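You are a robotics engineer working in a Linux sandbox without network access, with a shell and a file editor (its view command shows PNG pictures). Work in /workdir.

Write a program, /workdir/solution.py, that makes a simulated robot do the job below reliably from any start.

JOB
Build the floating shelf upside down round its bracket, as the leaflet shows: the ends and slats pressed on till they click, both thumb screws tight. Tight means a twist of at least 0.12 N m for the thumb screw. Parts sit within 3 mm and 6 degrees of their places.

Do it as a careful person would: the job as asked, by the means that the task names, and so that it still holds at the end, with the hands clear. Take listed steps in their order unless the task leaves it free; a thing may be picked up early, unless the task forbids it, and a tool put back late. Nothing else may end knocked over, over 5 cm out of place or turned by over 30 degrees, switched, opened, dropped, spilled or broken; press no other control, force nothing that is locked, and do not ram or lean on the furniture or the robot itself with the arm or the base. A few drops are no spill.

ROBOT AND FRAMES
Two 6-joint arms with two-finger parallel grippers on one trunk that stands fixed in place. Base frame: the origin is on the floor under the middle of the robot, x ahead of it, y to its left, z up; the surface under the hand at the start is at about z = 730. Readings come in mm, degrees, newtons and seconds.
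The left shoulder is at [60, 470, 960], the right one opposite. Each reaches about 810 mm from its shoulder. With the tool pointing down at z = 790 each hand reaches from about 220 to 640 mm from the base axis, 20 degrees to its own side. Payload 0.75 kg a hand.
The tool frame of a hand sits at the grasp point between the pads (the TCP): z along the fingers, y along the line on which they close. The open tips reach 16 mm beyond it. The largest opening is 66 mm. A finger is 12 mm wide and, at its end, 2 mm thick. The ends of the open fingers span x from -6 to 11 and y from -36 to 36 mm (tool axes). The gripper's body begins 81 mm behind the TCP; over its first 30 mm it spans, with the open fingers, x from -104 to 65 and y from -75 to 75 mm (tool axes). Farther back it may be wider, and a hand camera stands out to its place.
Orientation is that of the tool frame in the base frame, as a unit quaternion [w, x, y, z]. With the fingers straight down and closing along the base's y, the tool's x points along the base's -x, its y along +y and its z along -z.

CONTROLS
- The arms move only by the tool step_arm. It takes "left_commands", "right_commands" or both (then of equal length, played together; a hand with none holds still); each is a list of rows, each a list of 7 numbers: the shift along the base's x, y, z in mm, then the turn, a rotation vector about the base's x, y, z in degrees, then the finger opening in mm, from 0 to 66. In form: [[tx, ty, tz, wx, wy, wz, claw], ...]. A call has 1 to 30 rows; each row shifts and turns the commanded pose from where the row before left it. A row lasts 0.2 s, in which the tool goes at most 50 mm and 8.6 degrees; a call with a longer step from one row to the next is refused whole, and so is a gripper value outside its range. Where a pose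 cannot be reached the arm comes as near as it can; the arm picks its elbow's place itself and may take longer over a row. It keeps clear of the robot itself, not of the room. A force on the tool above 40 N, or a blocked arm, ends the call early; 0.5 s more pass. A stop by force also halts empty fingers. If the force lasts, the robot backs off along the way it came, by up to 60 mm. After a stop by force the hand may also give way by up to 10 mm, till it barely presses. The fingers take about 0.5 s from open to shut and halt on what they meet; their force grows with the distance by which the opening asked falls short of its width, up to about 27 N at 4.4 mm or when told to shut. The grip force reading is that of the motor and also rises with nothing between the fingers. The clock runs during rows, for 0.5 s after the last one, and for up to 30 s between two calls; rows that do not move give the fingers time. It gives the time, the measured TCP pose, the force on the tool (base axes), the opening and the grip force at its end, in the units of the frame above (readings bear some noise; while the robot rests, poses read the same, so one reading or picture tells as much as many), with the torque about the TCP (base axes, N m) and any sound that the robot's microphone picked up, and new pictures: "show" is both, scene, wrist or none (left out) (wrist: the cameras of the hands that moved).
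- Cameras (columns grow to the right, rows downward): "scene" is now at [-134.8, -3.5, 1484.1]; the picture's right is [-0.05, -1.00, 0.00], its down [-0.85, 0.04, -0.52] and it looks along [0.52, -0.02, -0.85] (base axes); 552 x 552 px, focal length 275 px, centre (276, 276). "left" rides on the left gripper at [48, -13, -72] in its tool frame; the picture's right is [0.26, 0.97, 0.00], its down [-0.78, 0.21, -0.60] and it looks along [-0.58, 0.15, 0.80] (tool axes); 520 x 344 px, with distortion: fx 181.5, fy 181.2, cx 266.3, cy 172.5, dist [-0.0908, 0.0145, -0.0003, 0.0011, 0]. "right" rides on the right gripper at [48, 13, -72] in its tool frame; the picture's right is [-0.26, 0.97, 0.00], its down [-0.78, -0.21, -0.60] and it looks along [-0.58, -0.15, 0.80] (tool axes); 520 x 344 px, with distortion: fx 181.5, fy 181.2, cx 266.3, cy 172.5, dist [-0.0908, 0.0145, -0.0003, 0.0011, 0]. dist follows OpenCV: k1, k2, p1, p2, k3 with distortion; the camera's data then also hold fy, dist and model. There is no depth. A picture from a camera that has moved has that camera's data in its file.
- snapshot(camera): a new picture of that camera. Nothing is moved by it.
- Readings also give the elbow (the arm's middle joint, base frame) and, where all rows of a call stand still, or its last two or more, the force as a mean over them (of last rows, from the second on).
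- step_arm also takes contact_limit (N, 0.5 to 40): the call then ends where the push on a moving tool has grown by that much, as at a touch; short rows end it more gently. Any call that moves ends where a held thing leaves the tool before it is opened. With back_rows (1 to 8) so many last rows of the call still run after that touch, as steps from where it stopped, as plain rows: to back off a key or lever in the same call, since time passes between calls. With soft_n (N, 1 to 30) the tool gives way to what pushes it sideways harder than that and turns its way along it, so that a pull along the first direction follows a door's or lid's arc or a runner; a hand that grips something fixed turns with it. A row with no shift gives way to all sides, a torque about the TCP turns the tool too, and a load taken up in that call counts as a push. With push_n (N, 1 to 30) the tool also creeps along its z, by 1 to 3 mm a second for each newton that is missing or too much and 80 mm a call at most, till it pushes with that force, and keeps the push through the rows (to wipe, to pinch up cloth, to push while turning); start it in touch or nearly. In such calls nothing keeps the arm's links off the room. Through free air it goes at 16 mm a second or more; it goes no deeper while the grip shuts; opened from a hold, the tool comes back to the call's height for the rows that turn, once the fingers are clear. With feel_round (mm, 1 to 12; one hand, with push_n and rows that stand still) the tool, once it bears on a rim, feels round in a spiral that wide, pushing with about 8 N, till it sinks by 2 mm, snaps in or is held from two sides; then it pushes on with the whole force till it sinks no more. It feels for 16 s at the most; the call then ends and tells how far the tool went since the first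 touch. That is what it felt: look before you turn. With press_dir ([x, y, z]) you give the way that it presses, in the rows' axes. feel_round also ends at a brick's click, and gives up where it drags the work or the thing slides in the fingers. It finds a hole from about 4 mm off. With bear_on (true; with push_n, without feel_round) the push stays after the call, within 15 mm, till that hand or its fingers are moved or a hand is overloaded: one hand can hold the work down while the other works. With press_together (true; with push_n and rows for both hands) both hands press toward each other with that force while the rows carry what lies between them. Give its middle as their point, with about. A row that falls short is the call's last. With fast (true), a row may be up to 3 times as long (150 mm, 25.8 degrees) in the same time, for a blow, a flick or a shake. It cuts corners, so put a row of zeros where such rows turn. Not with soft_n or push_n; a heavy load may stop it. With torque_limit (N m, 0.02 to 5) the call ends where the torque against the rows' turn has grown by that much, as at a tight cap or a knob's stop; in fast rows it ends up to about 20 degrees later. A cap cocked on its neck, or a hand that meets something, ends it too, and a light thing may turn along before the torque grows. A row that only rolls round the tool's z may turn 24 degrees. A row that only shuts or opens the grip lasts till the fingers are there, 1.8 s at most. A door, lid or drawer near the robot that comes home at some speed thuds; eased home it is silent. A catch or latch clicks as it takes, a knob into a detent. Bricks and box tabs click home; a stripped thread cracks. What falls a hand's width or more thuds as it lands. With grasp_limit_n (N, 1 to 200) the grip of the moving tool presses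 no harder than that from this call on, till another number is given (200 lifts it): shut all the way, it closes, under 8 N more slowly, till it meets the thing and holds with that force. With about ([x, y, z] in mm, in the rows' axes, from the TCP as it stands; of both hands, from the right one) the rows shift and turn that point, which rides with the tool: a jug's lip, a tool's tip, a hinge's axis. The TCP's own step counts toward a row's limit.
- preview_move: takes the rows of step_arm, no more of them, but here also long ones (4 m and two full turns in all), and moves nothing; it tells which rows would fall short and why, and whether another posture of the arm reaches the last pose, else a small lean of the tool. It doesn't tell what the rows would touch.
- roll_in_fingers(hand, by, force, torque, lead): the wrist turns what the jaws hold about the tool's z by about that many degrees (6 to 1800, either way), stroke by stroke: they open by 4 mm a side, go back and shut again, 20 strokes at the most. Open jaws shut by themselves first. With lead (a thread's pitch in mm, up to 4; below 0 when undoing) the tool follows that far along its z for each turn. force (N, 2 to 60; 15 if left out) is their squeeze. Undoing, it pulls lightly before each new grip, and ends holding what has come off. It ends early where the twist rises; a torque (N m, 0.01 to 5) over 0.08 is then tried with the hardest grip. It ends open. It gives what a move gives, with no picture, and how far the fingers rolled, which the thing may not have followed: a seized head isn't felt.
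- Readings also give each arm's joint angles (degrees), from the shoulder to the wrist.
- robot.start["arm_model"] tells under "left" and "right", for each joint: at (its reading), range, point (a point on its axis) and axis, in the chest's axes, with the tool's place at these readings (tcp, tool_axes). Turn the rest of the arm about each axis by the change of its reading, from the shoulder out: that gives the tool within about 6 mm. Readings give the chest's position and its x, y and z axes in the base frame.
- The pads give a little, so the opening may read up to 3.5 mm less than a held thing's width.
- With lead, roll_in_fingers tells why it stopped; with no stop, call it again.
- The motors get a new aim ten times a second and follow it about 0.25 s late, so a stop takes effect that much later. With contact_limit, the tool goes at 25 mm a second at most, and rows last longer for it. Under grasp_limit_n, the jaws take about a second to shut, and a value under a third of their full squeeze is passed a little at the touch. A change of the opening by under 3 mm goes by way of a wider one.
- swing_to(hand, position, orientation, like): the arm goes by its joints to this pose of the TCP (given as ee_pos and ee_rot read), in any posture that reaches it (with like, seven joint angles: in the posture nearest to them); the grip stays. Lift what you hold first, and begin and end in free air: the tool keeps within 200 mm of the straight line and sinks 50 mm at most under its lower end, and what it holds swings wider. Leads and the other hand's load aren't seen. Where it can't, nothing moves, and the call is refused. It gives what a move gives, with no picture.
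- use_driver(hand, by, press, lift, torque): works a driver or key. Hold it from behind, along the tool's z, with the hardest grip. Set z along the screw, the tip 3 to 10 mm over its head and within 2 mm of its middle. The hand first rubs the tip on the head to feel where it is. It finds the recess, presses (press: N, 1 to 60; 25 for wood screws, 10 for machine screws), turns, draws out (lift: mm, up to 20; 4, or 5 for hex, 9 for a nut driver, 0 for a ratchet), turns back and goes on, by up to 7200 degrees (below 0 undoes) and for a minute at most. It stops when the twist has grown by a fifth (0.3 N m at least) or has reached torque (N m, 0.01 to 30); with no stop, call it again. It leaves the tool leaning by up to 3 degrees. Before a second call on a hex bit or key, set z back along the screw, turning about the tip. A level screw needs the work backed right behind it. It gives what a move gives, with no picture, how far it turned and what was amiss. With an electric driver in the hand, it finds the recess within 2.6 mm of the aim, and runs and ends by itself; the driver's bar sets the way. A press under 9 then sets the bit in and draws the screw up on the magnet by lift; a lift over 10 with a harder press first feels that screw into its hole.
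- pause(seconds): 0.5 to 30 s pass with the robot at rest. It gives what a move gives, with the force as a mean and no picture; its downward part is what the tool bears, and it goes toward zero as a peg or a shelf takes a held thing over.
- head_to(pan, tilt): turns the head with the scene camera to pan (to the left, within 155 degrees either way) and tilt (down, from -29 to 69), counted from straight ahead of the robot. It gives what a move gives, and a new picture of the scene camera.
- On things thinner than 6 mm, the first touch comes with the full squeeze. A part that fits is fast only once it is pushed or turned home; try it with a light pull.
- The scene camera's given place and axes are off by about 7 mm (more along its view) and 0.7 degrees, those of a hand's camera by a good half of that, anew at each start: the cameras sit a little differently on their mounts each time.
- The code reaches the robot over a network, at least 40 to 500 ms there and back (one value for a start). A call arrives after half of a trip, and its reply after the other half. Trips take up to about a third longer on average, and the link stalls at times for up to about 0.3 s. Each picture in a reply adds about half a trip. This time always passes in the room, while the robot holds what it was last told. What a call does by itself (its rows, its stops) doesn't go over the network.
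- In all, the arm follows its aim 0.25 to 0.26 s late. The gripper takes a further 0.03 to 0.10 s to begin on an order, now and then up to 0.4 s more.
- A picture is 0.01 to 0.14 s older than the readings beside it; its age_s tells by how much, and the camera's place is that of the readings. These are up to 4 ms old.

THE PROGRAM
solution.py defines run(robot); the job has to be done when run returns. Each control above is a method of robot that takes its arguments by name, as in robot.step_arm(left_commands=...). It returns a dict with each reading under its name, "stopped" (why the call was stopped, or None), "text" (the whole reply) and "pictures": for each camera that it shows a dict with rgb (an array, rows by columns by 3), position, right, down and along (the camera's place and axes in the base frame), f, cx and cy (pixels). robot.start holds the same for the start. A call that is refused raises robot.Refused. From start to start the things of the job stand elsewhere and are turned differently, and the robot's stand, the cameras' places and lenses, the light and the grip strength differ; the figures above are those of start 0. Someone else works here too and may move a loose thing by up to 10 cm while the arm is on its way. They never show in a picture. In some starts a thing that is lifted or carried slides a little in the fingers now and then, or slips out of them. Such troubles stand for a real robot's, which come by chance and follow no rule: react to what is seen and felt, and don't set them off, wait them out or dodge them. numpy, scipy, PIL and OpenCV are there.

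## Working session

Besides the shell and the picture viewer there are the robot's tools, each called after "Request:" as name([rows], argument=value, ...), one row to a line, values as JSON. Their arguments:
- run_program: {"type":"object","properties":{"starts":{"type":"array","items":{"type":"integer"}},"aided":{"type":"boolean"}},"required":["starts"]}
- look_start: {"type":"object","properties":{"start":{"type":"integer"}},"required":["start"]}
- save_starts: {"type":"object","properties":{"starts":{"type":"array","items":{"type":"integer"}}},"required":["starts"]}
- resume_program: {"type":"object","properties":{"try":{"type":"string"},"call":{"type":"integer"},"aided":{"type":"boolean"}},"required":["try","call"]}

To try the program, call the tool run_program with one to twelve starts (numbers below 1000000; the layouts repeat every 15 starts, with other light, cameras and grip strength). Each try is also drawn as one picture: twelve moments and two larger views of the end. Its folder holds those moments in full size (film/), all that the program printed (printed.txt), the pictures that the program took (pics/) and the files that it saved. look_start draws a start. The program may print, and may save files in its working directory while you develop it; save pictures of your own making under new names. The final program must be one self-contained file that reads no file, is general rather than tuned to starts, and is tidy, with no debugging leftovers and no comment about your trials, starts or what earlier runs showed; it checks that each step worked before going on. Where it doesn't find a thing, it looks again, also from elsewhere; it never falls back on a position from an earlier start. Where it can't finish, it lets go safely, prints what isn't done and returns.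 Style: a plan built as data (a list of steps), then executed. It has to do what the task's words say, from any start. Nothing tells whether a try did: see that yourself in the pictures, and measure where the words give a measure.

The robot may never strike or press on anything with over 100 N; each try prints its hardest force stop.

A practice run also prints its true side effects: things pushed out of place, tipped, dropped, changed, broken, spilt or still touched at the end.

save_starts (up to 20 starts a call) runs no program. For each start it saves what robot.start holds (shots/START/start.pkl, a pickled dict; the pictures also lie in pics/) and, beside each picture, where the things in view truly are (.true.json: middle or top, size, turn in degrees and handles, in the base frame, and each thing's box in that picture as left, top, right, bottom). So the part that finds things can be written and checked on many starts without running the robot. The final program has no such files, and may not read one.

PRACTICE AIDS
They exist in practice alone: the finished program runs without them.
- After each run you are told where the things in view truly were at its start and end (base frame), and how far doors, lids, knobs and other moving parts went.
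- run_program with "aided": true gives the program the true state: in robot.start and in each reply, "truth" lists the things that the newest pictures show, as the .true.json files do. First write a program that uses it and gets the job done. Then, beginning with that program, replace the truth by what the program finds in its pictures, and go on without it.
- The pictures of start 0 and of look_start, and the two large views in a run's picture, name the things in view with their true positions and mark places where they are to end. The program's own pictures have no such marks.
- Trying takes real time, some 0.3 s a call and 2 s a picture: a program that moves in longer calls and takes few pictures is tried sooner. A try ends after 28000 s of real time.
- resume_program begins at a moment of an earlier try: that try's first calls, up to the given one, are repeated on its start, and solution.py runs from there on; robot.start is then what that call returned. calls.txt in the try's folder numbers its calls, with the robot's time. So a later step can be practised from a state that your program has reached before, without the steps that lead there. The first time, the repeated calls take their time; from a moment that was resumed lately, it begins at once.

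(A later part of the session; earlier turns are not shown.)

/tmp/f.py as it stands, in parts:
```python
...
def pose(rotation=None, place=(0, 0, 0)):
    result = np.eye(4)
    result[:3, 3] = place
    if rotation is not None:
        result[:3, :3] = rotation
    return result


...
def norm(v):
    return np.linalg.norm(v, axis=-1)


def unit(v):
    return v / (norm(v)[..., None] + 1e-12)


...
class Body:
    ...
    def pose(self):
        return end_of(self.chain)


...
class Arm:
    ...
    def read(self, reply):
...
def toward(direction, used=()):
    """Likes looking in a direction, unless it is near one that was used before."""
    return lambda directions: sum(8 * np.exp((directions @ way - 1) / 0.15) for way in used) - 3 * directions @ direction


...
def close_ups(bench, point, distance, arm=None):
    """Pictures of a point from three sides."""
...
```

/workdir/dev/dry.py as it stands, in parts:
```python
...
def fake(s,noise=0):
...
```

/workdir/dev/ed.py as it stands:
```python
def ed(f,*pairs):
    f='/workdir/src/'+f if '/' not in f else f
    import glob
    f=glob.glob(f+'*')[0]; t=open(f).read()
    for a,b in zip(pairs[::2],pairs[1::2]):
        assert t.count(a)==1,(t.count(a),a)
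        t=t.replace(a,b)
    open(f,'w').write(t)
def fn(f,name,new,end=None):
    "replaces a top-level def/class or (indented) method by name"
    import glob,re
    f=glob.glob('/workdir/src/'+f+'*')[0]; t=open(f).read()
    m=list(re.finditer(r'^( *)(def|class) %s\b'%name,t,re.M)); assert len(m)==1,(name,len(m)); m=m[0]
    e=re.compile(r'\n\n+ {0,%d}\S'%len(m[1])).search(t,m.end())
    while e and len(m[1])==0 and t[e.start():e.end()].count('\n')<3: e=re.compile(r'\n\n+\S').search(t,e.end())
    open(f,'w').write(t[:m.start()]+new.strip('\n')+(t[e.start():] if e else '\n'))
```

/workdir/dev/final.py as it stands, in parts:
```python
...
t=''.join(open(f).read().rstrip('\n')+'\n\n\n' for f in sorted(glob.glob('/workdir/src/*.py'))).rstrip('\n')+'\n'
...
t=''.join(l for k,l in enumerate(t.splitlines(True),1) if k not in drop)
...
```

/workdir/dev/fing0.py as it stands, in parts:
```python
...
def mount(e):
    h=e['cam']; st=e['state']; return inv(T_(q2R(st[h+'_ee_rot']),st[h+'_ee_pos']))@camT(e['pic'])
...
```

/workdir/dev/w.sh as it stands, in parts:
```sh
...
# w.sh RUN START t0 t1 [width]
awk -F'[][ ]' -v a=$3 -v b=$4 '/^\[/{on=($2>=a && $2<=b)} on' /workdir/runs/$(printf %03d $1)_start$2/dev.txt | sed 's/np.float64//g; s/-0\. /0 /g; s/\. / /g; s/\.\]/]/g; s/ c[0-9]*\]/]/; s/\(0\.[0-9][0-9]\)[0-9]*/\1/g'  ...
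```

```bash
cd /workdir; export OMP_NUM_THREADS=1 OPENBLAS_NUM_THREADS=1; python - <<'E'
exec(open('/workdir/dev/ed.py').read())
ed('i2', "    return lambda directions: sum(8 * np.exp((directions @ way - 1) / 0.15) for way in used) - 3 * directions @ direction",
"    return lambda directions: sum(8 * np.exp(7 * (directions @ way - 1)) for way in used) - 3 * directions @ direction")
E
python dev/final.py /tmp/f.py
cat > dev/tc.py <<'E'
exec(open('/workdir/dev/st.py').read())
def park(*a): pass
T=[]
def travel(b,arm,t,w): T.append(t@arm.mount.value)
class V:
    def __init__(s): s.pose=T[-1]
b=fake(10); b.look=lambda arm: V()
for p in ([690,370,736],[673,366,754],[660,236,754],[656,198,754],[700,-90,750],[640,0,750],[480,0,760],[300,100,745]):
    p=np.array(p,float); out=[]
    for k in range(3):
        vs=close_ups(b,p,180); out+=['|']+['%d/%d/%d'%(np.degrees(np.arctan2(*(p-v.pose[:3,3])[1::-1])),np.degrees(np.arcsin(unit(v.pose[:3,3]-p)[2])),norm(v.pose[:3,3]-p)) for v in vs]
    print(p,*out)
E
timeout 200 python dev/tc.py; grep -n -B12 -A25 "TROUBLE" runs/050_start417/dev.txt | sed 's/np.float64//g' | cut -c1-170 | head -60
```

```text
3066 lines -> /tmp/f.py
undefined set() ; over 120: 0
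[690. 370. 736.] | 0/50/179 44/50/179 0/89/179 | 0/50/179 44/50/179 0/89/179 | 0/50/179 44/50/179 0/89/179
[673. 366. 754.] | 0/50/179 0/89/179 -59/40/179 | -59/40/179 14/50/179 0/89/179 | -59/40/179 14/50/179 0/89/179
[660. 236. 754.] | -44/50/179 29/50/179 0/89/179 | -59/40/179 14/50/179 0/89/179 | -44/50/179 29/50/179 0/89/179
[656. 198. 754.] | -59/40/179 14/40/179 0/89/179 | -59/40/179 14/40/179 0/89/179 | 0/50/179 0/89/179 -59/40/179
[700. -90. 750.] | 0/40/229 44/40/229 44/40/229 | 14/40/229 44/40/229 0/40/229 | 0/40/229 44/40/229 44/40/229
[640.   0. 750.] | 14/40/229 59/40/229 14/40/229 | 14/40/229 59/40/229 59/40/229 | 14/40/229 59/40/229 59/40/229
[480.   0. 760.] | 0/50/179 74/50/179 -149/80/179 | -14/50/179 59/50/179 90/89/179 | 0/50/179 89/50/179 -104/80/179
[300. 100. 745.] | -14/60/179 89/60/179 -134/60/179 | -74/60/179 29/60/179 165/60/179 | -74/60/179 44/60/179 165/60/179
161-[414 c261]  bear [0.37 0.57] 1.00 [0.5 0.9 1.3 -0.2 0. 0.1] s(492,-44,765)y-91t0
162-[419 c265]  look 81 l 0.2s [0.2 -0. 0.4 -0. 0.1 -0.] P0.70/269 B0.65/182 panel:0.70/269[0.4 -0.3 0. 0. 0. 0.2] E[4.7 -12.5 0.] t0.0/0
163-[419 c266]  look 82 l 0.1s [0.1 -0. -0. -0. -0. -0.] P0.68/276 B0.69/184 spar:0.73/141[-0.2 0. -0.9 0.4 0. 0.2] E[3.6 -11.4 -0.9] t0.4/0
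164-[419 c266] FINAL spar [-0.19 0.02 -0.9 0.37 0.02 0.17] high -0.81 ((0.7331681459462269), 141)
165-[419 c266] STEP set the right end on its dowels
166-[419 c266] LEG end 5.11 left Stop [27. 0. 27. -0. -170. -0.] [368.95 -58.75 739.] 88.28
167-[425 c268]  look 83 l 0.1s [-0.2 -0.1 -0.6 0.1 0.1 0.1] P0.73/154 B0.59/147 end:0.81/90[-0.2 0. 0. 0. 0. 0.6] E[13.1 -11.5 -0.8] t0.0/0
168-[434 c271]  look 84 l 0.1s [0. 0.6 0. -0.2 0.1 0.] P0.74/190 B0.87/70 end:0.80/146[-0. 0.5 0. 0. 0. -0.3] E[13.1 -12. -0.8] t0.0/0
169-[436 c273]  look 85 l 0.1s [0.1 0.1 -0. -0.1 -0. 0.1] P0.78/157 B0.88/71 end:0.74/170[-0.1 -0.1 0. 0. 0. 0.] E[13.2 -11.9 -0.8] t0.0/0
170-[440 c276] at end [0.82 1.01 -0.32 -0.02 0.24 -0.]
171-[441 c277] width 12.90
172-[443 c279]  look 86 l 0.1s [-0.2 0.5 0.4 0. 0. 0.] P0.74/195 B0.68/68 end:0.31/149[-0.7 -0.7 -5.2 -0.3 -1.4 -0.] E[15. -11.8 12.1] t1.1/0
173:[443 c279] TROUBLE set the right end on its dowels the end has shifted in the fingers 
174-[449 c284]  look 87 l 0.1s [0. 0.2 -0.4 -0. 0.2 -0.] P0.67/251 B0.64/118 end:0.29/151[0.1 -0.7 -3.4 -0.4 -2.8 0.1] E[15.4 -11.7 14.3] t2.0/1
175-[451 c286]  look 88 l 0.1s [-0. 0.1 0.2 -0.1 0. 0.] P0.78/204 B0.86/73 end:0.38/151[2.9 0.3 -4.6 0.7 -1.1 0.2] E[12.8 -11.4 8.8] t1.6/2
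176-[453 c288]  look 89 l 0.1s [-0. 0. 0. -0.2 0. 0.] P0.82/172 B0.83/75 end:0.74/141[0.1 0.4 -8.6 -0.3 1. -0.8] E[12.7 -11.4 0.] t0.9/4
177-[454 c290]  look 90 l 0.1s [-0. 0.1 0.2 -0. 0. -0.] P0.84/153 B0.82/75 end:0.78/140[-0.6 0. -0.6 -0. 1.2 0.1] E[12.2 -11.8 0.1] t1.5/3
178-[462 c297]  look 91 l 0.1s [0.1 0.2 0.1 0. 0. -0.] P0.77/161 B0.91/73 end:0.83/152[-0.2 0.8 0. 0. 0. 0.3] E[13.3 -11.9 -0.8] t0.0/0
179-[469 c299] STEP make sure of the panel's place
180-[473 c301]  look 92 r 0.1s [-1. -1.8 -0.2 0.1 -0.1 0.1] P0.65/321 B0.50/269 
181-[477 c303]  look 93 r 0.1s [0.9 -0.2 -0.2 0.1 0.2 0.1] P0.47/286 B0.57/211 
182-[481 c305]  look 94 r 0.1s [0.2 1.3 0.2 -0.4 -0. 0.1] P0.68/335 B0.57/309 
183-[481 c305] confirm [0.29 0.28 0.43 0.43 0.34 0.61 0.6 0.38 0.36 0.35 0.26 0.18 0.22]
184-[481 c305] STEP set the right end on its dowels
185-[481 c305] LEG end 4.98 left Stop [20. 0. 28. 179. 0. -16.] [369.43 -42.76 739.] 88.28
186-[496 c308]  look 95 l 0.1s [-0.7 0.6 -0.1 -0.2 -0.1 0.] P0.83/134 B0.73/256 end:0.71/97[0.3 0.7 0. 0. 0. -0.3] E[13.1 -11.6 -0.8] t0.0/0
187-[500 c310]  look 96 l 0.1s [-0.7 -0.4 0.1 0.1 -0.1 0.] P0.64/118 B0.89/60 end:0.65/128[-0.1 -0.4 0. 0. 0. 0.5] E[13.2 -11.2 -0.8] t0.0/0
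188-[502 c312]  look 97 l 0.1s [-0.1 -0.3 0. 0. 0.1 -0.] P0.72/170 B0.77/61 end:0.74/157[0. 0.1 0. 0. 0. -0.3] E[13.1 -11.3 -0.8] t0.0/0
189-[505 c315] at end [-0.22 -0.08 -1.44 -0.01 0.04 0.25]
190-[506 c316] width 13.00
191-[509 c318]  look 98 l 0.1s [-0.2 -0.1 0.3 0. -0. 0.] P0.71/216 B0.81/83 end:0.87/107[-0.4 0. 0. -0. 0.5 0.] E[12.7 -12.1 -0.2] t0.8/0
192-[513 c320]  look 99 l 0.1s [-0.3 0.1 -0.6 -0.1 -0.1 -0.] P0.82/198 B0.62/119 end:0.69/106[-0.2 -0.2 0. -0.1 0.3 0.1] E[5.2 -6.5 -0.4] t0.7/0
193-[515 c322]  look 100 l 0.1s [-0.2 -0.2 0.1 0.1 0. -0.] P0.79/148 B0.58/165 end:0.71/106[-0. -0.1 0. -0. 0.1 0.1] E[4.7 -6.5 0.3] t0.1/1
194-[516 c324]  look 101 l 0.1s [-0. -0.1 -0.2 0. -0. -0.] P0.81/138 B0.59/167 end:0.71/107[0. 0.1 -0. 0. -0. -0.1] E[4.6 -6.4 -0.5] t0.8/1
195-[524 c331]  look 102 l 0.1s [0. -0. -0. 0.1 0.1 -0.] P0.78/199 B0.58/232 end:0.68/150[0.3 -0.1 0. 0. 0. -0.1] E[4.9 -6. -0.8] t0.0/0
196-[524 c331] LEG end 0.60 right Stop [-26. 0. 28. 180. 0. 0.] [487.39 -216.62 749.] -3.11
197-[533 c334]  look 103 r 0.1s [0. -0.5 -0.3 0. 0.1 -0.1] P0.68/233 B0.56/254 end:0.76/104[-0.1 -0.2 0. 0. 0. 0.3] E[5.1 -6.1 -0.8] t0.0/0
198-[537 c336]  look 104 r 0.1s [-0.5 0.2 -0.6 -0.1 -0.2 -0.] P0.75/139 B0.47/216 end:0.92/101[0.1 0.2 0. 0. 0. -0.6] E[4.9 -6.1 -0.8] t0.0/0
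```

```bash
cd /workdir; python dev/final.py; rm -rf src_051; cp -r src src_051; sed -n 1,45p solution.py; grep -n -i -E "start [0-9]|trial run|earlier|debug|todo|truth|open\(|pickle|layout|sleep|sim" solution.py; grep -n "#" solution.py | cut -c1-160
```

```text
3066 lines -> /workdir/solution.py
undefined set() ; over 120: 0
"""Builds the floating shelf upside down round its bracket.

Lengths are in mm and angles in degrees. A pose is a 4 x 4 matrix. Things are found by
fitting edge models to the pictures, and the same fits correct the arms' readings.
"""
import collections
import copy
import functools
import itertools
import re

import cv2
import numpy as np
from scipy.linalg import block_diag
from scipy.spatial import ConvexHull
from scipy.spatial.transform import Rotation

# ---------------------------------------------------------------- poses

X, Y, Z = np.eye(3)


def pose(rotation=None, place=(0, 0, 0)):
    result = np.eye(4)
    result[:3, 3] = place
    if rotation is not None:
        result[:3, :3] = rotation
    return result


def poses(rotations, places):
    """A stack of poses."""
    result = np.tile(np.eye(4), (len(places), 1, 1))
    result[:, :3, :3], result[:, :3, 3] = rotations.as_matrix(), places
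    return result


def shift(x=0.0, y=0.0, z=0.0):
    return pose(None, (x, y, z))


def rotation_of(vector):
    """The rotation matrix of a rotation vector."""
    x, y, z = np.radians(vector)
    angle = np.sqrt(x * x + y * y + z * z) + 1e-12
18:# ---------------------------------------------------------------- poses
123:# ---------------------------------------------------------------- shapes
249:# ---------------------------------------------------------------- the parts
250:# Each part's origin is the middle of its foot, with x along its length and z up. The panel,
251:# the bracket and the board have y along their length and x away from the robot.
280:# How each part may rest, and on what heights.
291:# A finger's own axes are the tool's x, the tool's z, and outward from its pad.
304:# ---------------------------------------------------------------- fitting edge models to pictures
407:        # The marks of one edge err together, so a long edge counts for little more than a short one.
549:# ---------------------------------------------------------------- the arms' geometry
610:# ---------------------------------------------------------------- moving an arm
616:# How wrong the readings may be: six joint angles, the shoulder's place and tilt, and a
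617:# passing error at the tool that is forgotten as the arm moves on.
804:# ---------------------------------------------------------------- what is known about the bench
1022:# ---------------------------------------------------------------- grasps, reach and room
1376:# ---------------------------------------------------------------- finding things anywhere on the bench
1382:# From above, the panel looks much the same both ways round. Its open side faces the robot.
1818:# ---------------------------------------------------------------- where to look from
2002:# ---------------------------------------------------------------- taking, carrying and leaving parts
2319:# ---------------------------------------------------------------- seating parts on the panel
2679:# ---------------------------------------------------------------- tightening
2808:# ---------------------------------------------------------------- the plan
```

```bash
cd /workdir; awk '/^# -+ seating/,/^# -+ the plan/' solution.py | head -520; grep -n "^# ---" solution.py
```

```text
# ---------------------------------------------------------------- seating parts on the panel

MOUTH, TIPS = -50.4, np.array([(50, y, 16) for y in ARMS])


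class Seating:
    """Moves a held part near its seat on the panel, or on another base.

    Offsets are in the seat's axes, with x and y counted away from the arm's shoulder. Dips are the
    angles by which the far end and the far side of the part hang low.
    """

    def __init__(self, bench, arm, seat, base=None):
        self.bench, self.arm, self.part, self.seat, self.clicks = bench, arm, arm.held, seat, bench.clicks
        self.base = base or bench.panel
        way = outward(arm, self.place) @ self.place[:3, :3]
        self.signs, self.out = np.where(way < -1e-3, -1, 1), abs(way)
        self.signs[2] = 1
        self.side = np.cross(Z, self.out)

    @property
    def place(self):
        return self.base.pose @ self.seat

    @property
    def offset(self):
        return gap(self.place, self.part.pose)[:3] * self.signs

    @property
    def clicked(self):
        return self.bench.clicks > self.clicks

    def tool(self, offset, dips=(0, 0)):
        angles = -self.signs[1] * dips[1], self.signs[0] * dips[0], 0
        return tool_for(self.arm, self.place @ twist(np.r_[self.signs * offset, angles]))

    def check(self, size=1.3):
        if self.base is self.bench.panel:
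            return self.bench.check(self.arm, self.base, size)
        return self.bench.look(self.arm, {self.base: self.base.level_spread(2, 0.7)})

    def arrive(self, tool, doubt=1.3):
        travel(self.bench, self.arm, tool, 10)
        check_grip(self.part, self.check(doubt))

    def hover(self, offset, dips=(0, 0), above=32, doubt=1.3):
        """Comes down to an offset, with looks on the way. The doubt is that about the base's place."""
        slope = Z - 0.2 * self.out
        self.arrive(self.tool(offset + above * slope, dips), doubt)
        for height in (16, 7):
            self.arm.glide(self.tool(offset + height * slope, dips), 4)
            self.check(doubt)
        self.arm.glide(self.tool(offset, dips), 4)

    def bear(self, spots, force, dips=(0, 0)):
        """Passes over some spots while bearing down. Tells how far the part sank."""
        height = self.offset[2]
        self.arm.through([self.tool(np.r_[spot[:2], height], dips) for spot in spots],
                         push=load(self.arm, -force * Z, self.part.pose[:3, 3]))
        return height - self.offset[2]

    def sweep(self, rim, dips, way, dither, back=2.2):
        """Creeps along a way with a low corner bearing on the rim, and levels the part as it sinks in."""
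        along, share, sunk = -back, 1.0, self.bear([-back * way] * 3, 3, dips)
        for _ in range(20):
            inside = self.offset[2] < rim - 2.2
            share = max(0.0, share - 0.34 * inside)
            step = 0.8 * (sunk < 1 or share > 0)
            spots = [(along + step * k / 6) * way + np.sin(k * np.pi / 3) * dither for k in range(1, 7)]
            along, sunk = along + step, self.bear(spots, 3 + 1.5 * inside, np.multiply(dips, share))
            if self.clicked or along > 5 or (share == 0 and sunk < 1 and self.offset[2] < 2.5):
                break

    def leave(self, force=1.0, dips=(0, 0)):
        """Eases the load and lets go. Gives how far the part's corners are then from their places."""
        if force:
            self.bear([self.offset] * 2, force, dips)
        let_go(self.bench, self.arm, self.base)
        self.part.fast = self.clicked
        return self.inspect()

    def inspect(self, spread=None):
        """Looks for the part in its seat, and gives how far its corners are from their places."""
        part = self.part
        left = part.link.value
        part.put(self.place, self.base)
        self.check()
        view = self.bench.look(self.arm, {part: spread or (0.8, 0.4, 2, 0.3, 100 / part.shape.high[0], 0.3)})
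        if part.shape in SLATS and not part.fast:
            self.bench.refit([view], part, part.level_spread(4, 1.2, 2, 1.2))
        misses = carry(part.link.value, part.shape.corners) - carry(self.seat, part.shape.corners)
        if agreement([view], part)[0] < 0.48 and not part.fast:
            part.link.value = left
            part.lose()
            raise Trouble(f"the {part.name} is not seen in its place")
        return misses


def lowest(part, dips):
    """How far a part's low corner hangs under the middle of its foot."""
    return np.radians(dips) @ part.shape.high[:2]


def seat_for(bench, part, seat):
    """The pose in a seat that is nearest to a part's own. A screw keeps its depth."""
    seat = min(alike(part.shape, bench.panel.pose @ seat), key=lambda each: norm(gap(each, part.pose)[3:]))
    return seat @ shift(z=gap(seat, part.pose)[2].clip(-22, -10) * (part.shape is SCREW))


def easiest(bench, tools):
    """The arm that takes one of some poses on the panel most easily, and that pose."""
    costs = np.array([strain(arm, bench.panel.pose @ tools) + 30 * (1 + tools[:, 2, 2]) for arm in bench.arms])
    side, index = np.unravel_index(costs.argmin(), costs.shape)
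    return bench.arms[side], tools[index]


def come_over(bench, arm, tool):
    """Brings an empty hand above a pose on the panel, and looks at the panel from there."""
    park(bench, arm.other)
    travel(bench, arm, moved(bench.panel.pose @ tool, 40 * Z), 8)
    bench.check(arm, bench.panel)


def draw_off(bench, arm):
    arm.glide(moved(arm.pose, 45 * Z), 6)
    arm.grip(FULL_OPENING)
    bench.check(arm, bench.panel)


def push_flush(bench, y):
    """Pushes one side of the bracket's plate flush with the panel's edge, with shut fingers from outside."""
    tools = np.array([turn(Y, -lean) @ turn(Z, way) @ DOWN for way in range(0, 360, 15) for lean in (28, 36)])
    tips = hand_points(0)[hand_points(0)[:, 2] > 16]
    for tool in tools:
        tool[:3, 3] = (PANEL.low[0], y, 26) - max(carry(tool, tips), key=lambda tip: tip[0])
    arm, tool = easiest(bench, tools)
    come_over(bench, arm, shift(-18) @ tool)
    arm.grip(0)
    arm.glide(bench.panel.pose @ shift(-14) @ tool, 5)
    bench.check(arm, bench.panel, 0.4)
    for x in (-8, 1.5, -18):
        arm.glide(bench.panel.pose @ shift(x) @ tool, 1.5, rest=1)
    draw_off(bench, arm)


def press(bench, part, spot, rub):
    """Presses on a spot of a part with shut fingers, and tells whether a click was heard.

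    With rub, the spot is first slid to its place and round it that far, for a hole to find its dowel.
    """
    panel, clicks = bench.panel, bench.clicks
    point = carry(inverse(panel.pose) @ seat_for(bench, part, part.seat), spot)
    tools = np.array([shift(*point) @ turn(Z, way) @ turn(Y, lean) @ DOWN @ FINGER_TIPS
                      for way in range(0, 360, 15) for lean in (0, 10, -10, 20, -20)])
    (arm, tool), strokes = easiest(bench, tools), [(np.zeros((3, 3)), force) for force in (5, 9, 14, 20)]
    if rub:
        locate(bench, part, (6, 1.5, 3, 2))
    come_over(bench, arm, tool)
    if rub:
        bench.refit([bench.look(arm, {part: part.level_spread(3, 0.8, 2, 0.6)})], part, (8, 2, 2, 0.6, 0.6, 0.8))
        aside = (carry(part.pose, spot) - carry(panel.pose, point)) * (1, 1, 0)
        strokes[:0] = [(spots, 4) for spots in ([aside] * 3, np.linspace(aside, -0.2 * aside, 6),
                                                ring(0, 0, 0, rub / 2, 8), ring(0, 0, 0, rub, 10))]
    tool = panel.pose @ tool
    arm.grip(0)
    arm.glide(moved(tool, strokes[0][0][0] + (8 if rub else 4) * Z), 4)
    for spots, force in strokes:
        if bench.clicks == clicks:
            arm.through([moved(tool, each + Z * (arm.pose - tool)[2, 3]) for each in spots],
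                        push=load(arm, -force * Z, carry(panel.pose, point)))
    arm.through([arm.pose] * 2)
    draw_off(bench, arm)
    return bench.clicks > clicks


def seat_rib(job):
    rim = 5 + lowest(job.part, (3, 3))
    job.hover((rim + 3) * Z - 2.8 * job.out, (3, 3))
    job.sweep(rim, (3, 3), job.out, 2.5 * job.side)
    job.bear([job.offset + 1.0 * X] * 3, 5)
    job.part.misfit = job.leave()[:, 2].max() > 3
    if job.part.misfit:
        raise Trouble("the rib rides on the rim of its groove")


def seat_spar(job):
    """Pecks till the spar's notches take the ribs, then slides it along them into theirs.

    It is never slid lengthwise while it bears on the ribs, for that would roll them over.
    """
    job.hover(np.array([0, -5, 35.0]))
    for tried, x in enumerate(np.resize([0, 0.7, -0.7, 0, 1.4, -1.4, 0.4, 2.1, -2.1], 27)):
        if tried:
            job.arm.glide(job.tool((x, -5, 42)), 4)
            if tried % 3 == 0:
                job.check()
            job.arm.glide(job.tool((x, -5, 35)), 3)
        stalls = 0
        while stalls < 2 and job.offset[2] > 25:
            stalls += job.bear([(x, -5)] * 2, 2.5 + stalls) < 1
        if job.offset[2] <= 25:
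            break
    else:
        raise Trouble("the spar's notches did not take the ribs")
    for _ in range(8):
        if job.offset[2] < 15.5 or job.bear([(0, -4.5)] * 2, 4, (0, 2)) < 1:
            break
    job.sweep(14, (0, 2), Y, 0.8 * Y, 3.5)
    job.bear([(0, job.offset[1])] * 3, 6)
    if job.offset[2] > 6:
        raise Trouble("the ribs' notches did not take the spar")
    job.leave()


def seat_end(job):
    rim = 6 + lowest(job.part, (1, 2))
    job.hover((rim + 3) * Z - 2.8 * job.out, (1, 2), 40)
    job.sweep(rim, (1, 2), job.out, 2.5 * job.side)
    job.bear([job.offset] * 3, 8)
    if not job.clicked and job.offset[2] > 4:
        raise Trouble("the end did not find its dowels")
    job.leave()


class Threading:
    """Moves the held bracket by the tips of its arms. The first is the one that the hand's camera sees."""

    def __init__(self, job):
        self.job, self.arm = job, job.arm
        self.tips = TIPS[np.argsort(TIPS[:, 1] * job.part.grasp.pose[1, 0])]

    @property
    def reach(self):
        """How far each tip is past the mouth of its window."""
        return carry(inverse(self.job.place) @ self.job.part.pose, self.tips)[:, 0] - 50 - MOUTH

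    def tool(self, depth, y=0.0, z=0.0, lag=0.0, rise=0.0):
        """Has the first tip so deep in its window, and the second behind and above it.

        Both tips point a little down, so an upper corner leads and is caught by a window that it passes.
        """
        swing = np.degrees([rise, 0, lag]) / (self.tips[1] - self.tips[0])[1] + np.interp(depth, (10, 20), (4, 2.5)) * Y
        first = self.tips[0] + (MOUTH + depth, y * np.sign(self.tips[0, 1]), z - 0.03 * max(depth, 0))
        return tool_for(self.arm, self.job.place @ pose(rotation_of(swing), first) @ shift(*-self.tips[0]))

    def rub(self, start, end, count):
        """Goes from one set of the tool's measures to another, wagging from side to side."""
        for depth, y, *rest in np.linspace(start, end, count):
            self.arm.through([self.tool(depth, y + side, *rest) for side in (0.7, -0.7, 0)], push=np.zeros(6))

    def goes_in(self, tip, least, tool):
        self.arm.glide(tool, 1.5, push=np.zeros(6))
        self.job.check(2.5)
        return self.reach[tip] > least

    def first_tip(self, y):
        """Rubs the first tip up the spar's face. Tells whether it has found its window."""
        for depth, z in ((-9, 4), (-4, -3)):
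            self.arm.glide(self.tool(depth, y - 2, z, 9, 2), 3)
            self.job.check()
        self.rub((1, y - 2, -3, 9, 2), (5, y + 1.2, 2, 9, 2), 9)
        return self.goes_in(0, 4, self.tool(8, y, 0, 9, 2))

    def second_tip(self, y, sweep):
        """Rubs the second tip up the spar's face, while the first stays in its window."""
        self.arm.glide(self.tool(9, y, 0, 10, -sweep), 2, push=np.zeros(6))
        self.rub((10, y, 0, 6, -sweep), (10, y, 0, 3, sweep - 1), 2 * sweep + 1)
        return self.goes_in(1, 5.5, self.tool(13, y, 0, 3))

    def slides_home(self):
        for x in [x for x in (-25, -17, -9, -3) if x > self.job.offset[0]] + [0] * 4:
            if x or abs(self.reach + MOUTH).max() > 0.9:
                self.arm.glide(self.tool(x - MOUTH), 2)
                self.job.check()
            if self.reach.min() + MOUTH < x - 7:
                break
        return self.reach.min() + MOUTH > -3


def seat_bracket(job):
    """Feels for the spar's windows with one tip after the other, and slides the bracket in."""
    arm, bracket = job.arm, Threading(job)
    job.arrive(bracket.tool(-14, 0, 25, 9, 2))
    try:
        if not any(bracket.first_tip(y) and (bracket.second_tip(y, 5) or bracket.second_tip(-y, 7))
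                   and bracket.slides_home() for y in (0, 1, -1, 0.5, 2, -2)):
            raise Trouble("the bracket's arms did not go through the windows")
    except Trouble:
        if holds(arm, job.part.grasp.width):
            arm.glide(bracket.tool(-12), 3)
        raise
    job.leave(0)


def lined_up(bench):
    """Looks the bracket over, and tells whether its holes will lie under the bushes."""
    bracket = bench.bracket
    locate(bench, bracket, (2.5, 0.7))
    return norm(carry(bracket.link.value, BRACKET_HOLES) - carry(bracket.seat, BRACKET_HOLES)).max() < 1.8


def slide_again(bench):
    """Takes the bracket where it lies in the spar's windows, and slides it to its seat."""
    bracket = bench.bracket
    leg = best_leg(Stop(bench, bracket, bracket.pose), Stop(bench, bracket, bench.panel.pose @ bracket.seat))
    if leg.arm is None:
        raise Trouble("no hand reaches the bracket")
    pick(bench, leg.arm, bracket, leg.grasp)
    job = Seating(bench, leg.arm, bracket.seat)
    bracket.seat = bracket.refuge = None
    job.check()
    Threading(job).slides_home()
    job.leave(0)
    bracket.seat = job.seat


def seat_slat(job):
    """Lowers a slat and rubs it round on its dowels. It would hide the shelf, so the first look is from aside."""
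    dips = (0, -3.5)
    job.arrive(job.tool((0, -45, 50), dips))
    job.hover(np.array([0, -0.5, 8.0]), dips, 40, 0.4)
    job.bear([(0, 0)] * 3, 2.5, dips)
    for radius in (1.2, 2.0, 2.8, 3.4, 1.0):
        if not job.clicked:
            job.bear((ring(0, 0, 0, radius, 8) - job.out) * (1, 0.65, 0), 3, dips)
    job.leave(2, dips)


def sink_screw(job, depth):
    """Feels for a hole with the screw's tip, in wider circles till it sinks, lowers it in and lets go."""
    arm, radii, radius = job.arm, iter((0.8, 1.5, 2.2, 2.9, 3.6, 4.3, 5, 3.2, 1.5)), 0
    job.hover(3 * Z, above=40)
    for _ in range(16):
        if job.bear(ring(0, 0, 0, radius, 6 + int(radius)), 1.5) < 0.8:
            radius = next(radii, None)
        if job.offset[2] < -4.5 or radius is None:
            break
    if job.offset[2] <= -2:
        arm.glide(job.tool(-8 * Z), 1.5)
        job.bench.look(arm)
    if job.offset[2] > -4.5:
        raise Trouble("the thumb screw did not find its hole")
    for z in (-13, -depth):
        arm.glide(job.tool(z * Z), 1.5)
    job.bear([(0, 0)] * 2, 1)
    let_go(job.bench, arm, job.base)
    job.seat = job.seat @ shift(z=-depth)
    job.inspect((0.3, 0.3, 3.5, 1, 1, 0))


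def seat_screw(job):
    sink_screw(job, THREAD_START + 2)


def stand_screw(bench, arm, hole, place):
    """Stands the held screw in a bush or in the block, turned as in a pose."""
    seat = hole.place @ turn(Z, heading(inverse(standing_in(hole)) @ place))
    sink_screw(Seating(bench, arm, seat, hole.base), min(hole.depth + 2, BLOCK_DEPTH - 1))


# ---------------------------------------------------------------- tightening

STROKE, KNOB_OPENING = 160.0, 42.0
TIGHT, WRUNG = 0.13, (0.21, 0.19, 0.16)


class Winder:
    """Turns a thumb screw that stands in its bush, stroke by stroke, with the fingers straight down."""

    def __init__(self, bench, screw):
        self.bench, self.screw = bench, screw
        tools = np.array(alike(SCREW, screw.pose @ shift(z=37.5) @ DOWN))
        self.arm = min(bench.arms, key=lambda arm: strain(arm, tools).min())

    @property
    def depth(self):
        return (self.screw.seat - self.screw.link.value)[2, 3]

    def tool(self, roll, aside=0.0):
        joints = self.arm.joints_for(self.screw.pose @ shift(z=37.5) @ DOWN)
        if np.isnan(joints).any():
            raise Trouble("no hand reaches the thumb screw")
        return self.arm.true_pose(np.r_[joints[:5], roll]) @ shift(-aside)

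    def approach(self):
        arm = self.arm
        park(self.bench, arm.other)
        travel(self.bench, arm, moved(self.tool(-STROKE), 35 * Z), 8)
        self.measure(2.5)
        arm.opening = KNOB_OPENING
        arm.glide(moved(self.tool(-STROKE), 8 * Z), 4)

    def measure(self, spread):
        self.bench.check(self.arm, self.bench.panel)
        self.bench.look(self.arm, {self.screw: (0, 0, spread, 0, 0, 0)})

    def grip(self, aside=0.0, within=1.5):
        """Shuts the fingers on the knob, which may lie aside of the axis, where it fills more of the pads."""
        arm = self.arm
        self.measure(1)
        tool = self.tool(arm.joints[5], aside)
        if arm.miss(tool, 0) > within + 0.5:
            arm.go(tool, within, 3, lever=0, tries=6)
            arm.relax()
        arm.grip(0)
        if not holds(arm, 22.4):
            raise Trouble("the fingers missed the thumb screw")

    def stroke(self):
        """Turns the screw on, and tells whether the twist has risen to that of a tight screw."""
        arm = self.arm
        self.grip()
        try:
            arm.roll_to(STROKE, 20 if self.depth < THREAD_END - 2 else 8, torque_limit=TIGHT)
            resists = False
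        except Trouble:
            resists = "torque" in str(arm.reply["stopped"])
        arm.grip(KNOB_OPENING)
        arm.roll_to(-STROKE)
        return resists

    def restart(self):
        """Lifts a screw that has dropped past the start of its thread, and lowers it upright."""
        self.grip()
        for depth in (THREAD_START - 5, THREAD_START + 2):
            self.screw.link.value = self.screw.seat @ shift(z=-depth)
            self.arm.glide(self.tool(self.arm.joints[5]), 1.5, rest=1)
        self.arm.grip(KNOB_OPENING)
        self.arm.relax()
        self.measure(3)

    def unwind(self, strokes):
        for _ in range(strokes):
            self.arm.roll_to(STROKE)
            self.grip()
            self.arm.roll_to(-STROKE)
            self.arm.grip(KNOB_OPENING)

    def wring(self):
        """A stop by torque winds back, so the last turn runs on till the pads slip. Gives its twist."""
        arm = self.arm
        self.grip(3.5, 1.0)
        arm.roll_to(arm.aim[5] + 20, 2)
        reached = abs(arm.torque[2]) * holds(arm, 22.4)
        arm.grip(KNOB_OPENING)
        arm.roll_to(-STROKE)
        return reached

    def wind(self):
        """Turns the screw till it is tight, idles at its full depth or lifts the slat. Tells whether it is tight."""
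        idle, clicks = 0, self.bench.clicks
        if self.depth > THREAD_END - 2 and not self.screw.turned:
            self.restart()
        for _ in range(20):
            self.screw.turned = True
            if self.stroke() and self.bench.clicks >= clicks:
                self.measure(1)
                if self.depth > THREAD_END - 2 and any(self.wring() > least for least in WRUNG):
                    return True
            idle = idle + 1 if self.depth > THREAD_END - 1 else 0
            if idle > 5 or self.bench.clicks < clicks:
                break
        return False


def tighten(bench, step):
    """Turns a thumb screw till it is tight. One that misses its hole lifts the slat off, and is turned back.

    A screw that has failed twice for another reason is sought anew, for it may not stand in its bush.
    """
    screw, clicks = bench.part_in(step.seat), bench.clicks
    winder = Winder(bench, screw)
    try:
        winder.approach()
        screw.fast = winder.wind() and bench.clicks >= clicks
        if bench.clicks < clicks:
            bench.drilled.fast = bench.bracket.fast = False
            winder.unwind(3)
            bench.drilled.fast = bench.clicks >= clicks
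        winder.arm.glide(moved(winder.arm.pose, 45 * Z), 6)
        winder.arm.grip(FULL_OPENING)
    finally:
        if not screw.fast and bench.bracket.fast and bench.tries[step.what]:
            screw.lose()
    if not screw.fast:
        screw.turned = False
        raise Trouble("the thumb screw did not get tight")


# ---------------------------------------------------------------- the plan
18:# ---------------------------------------------------------------- poses
123:# ---------------------------------------------------------------- shapes
249:# ---------------------------------------------------------------- the parts
304:# ---------------------------------------------------------------- fitting edge models to pictures
549:# ---------------------------------------------------------------- the arms' geometry
610:# ---------------------------------------------------------------- moving an arm
804:# ---------------------------------------------------------------- what is known about the bench
1022:# ---------------------------------------------------------------- grasps, reach and room
1376:# ---------------------------------------------------------------- finding things anywhere on the bench
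1818:# ---------------------------------------------------------------- where to look from
2002:# ---------------------------------------------------------------- taking, carrying and leaving parts
2319:# ---------------------------------------------------------------- seating parts on the panel
2679:# ---------------------------------------------------------------- tightening
2808:# ---------------------------------------------------------------- the plan
```

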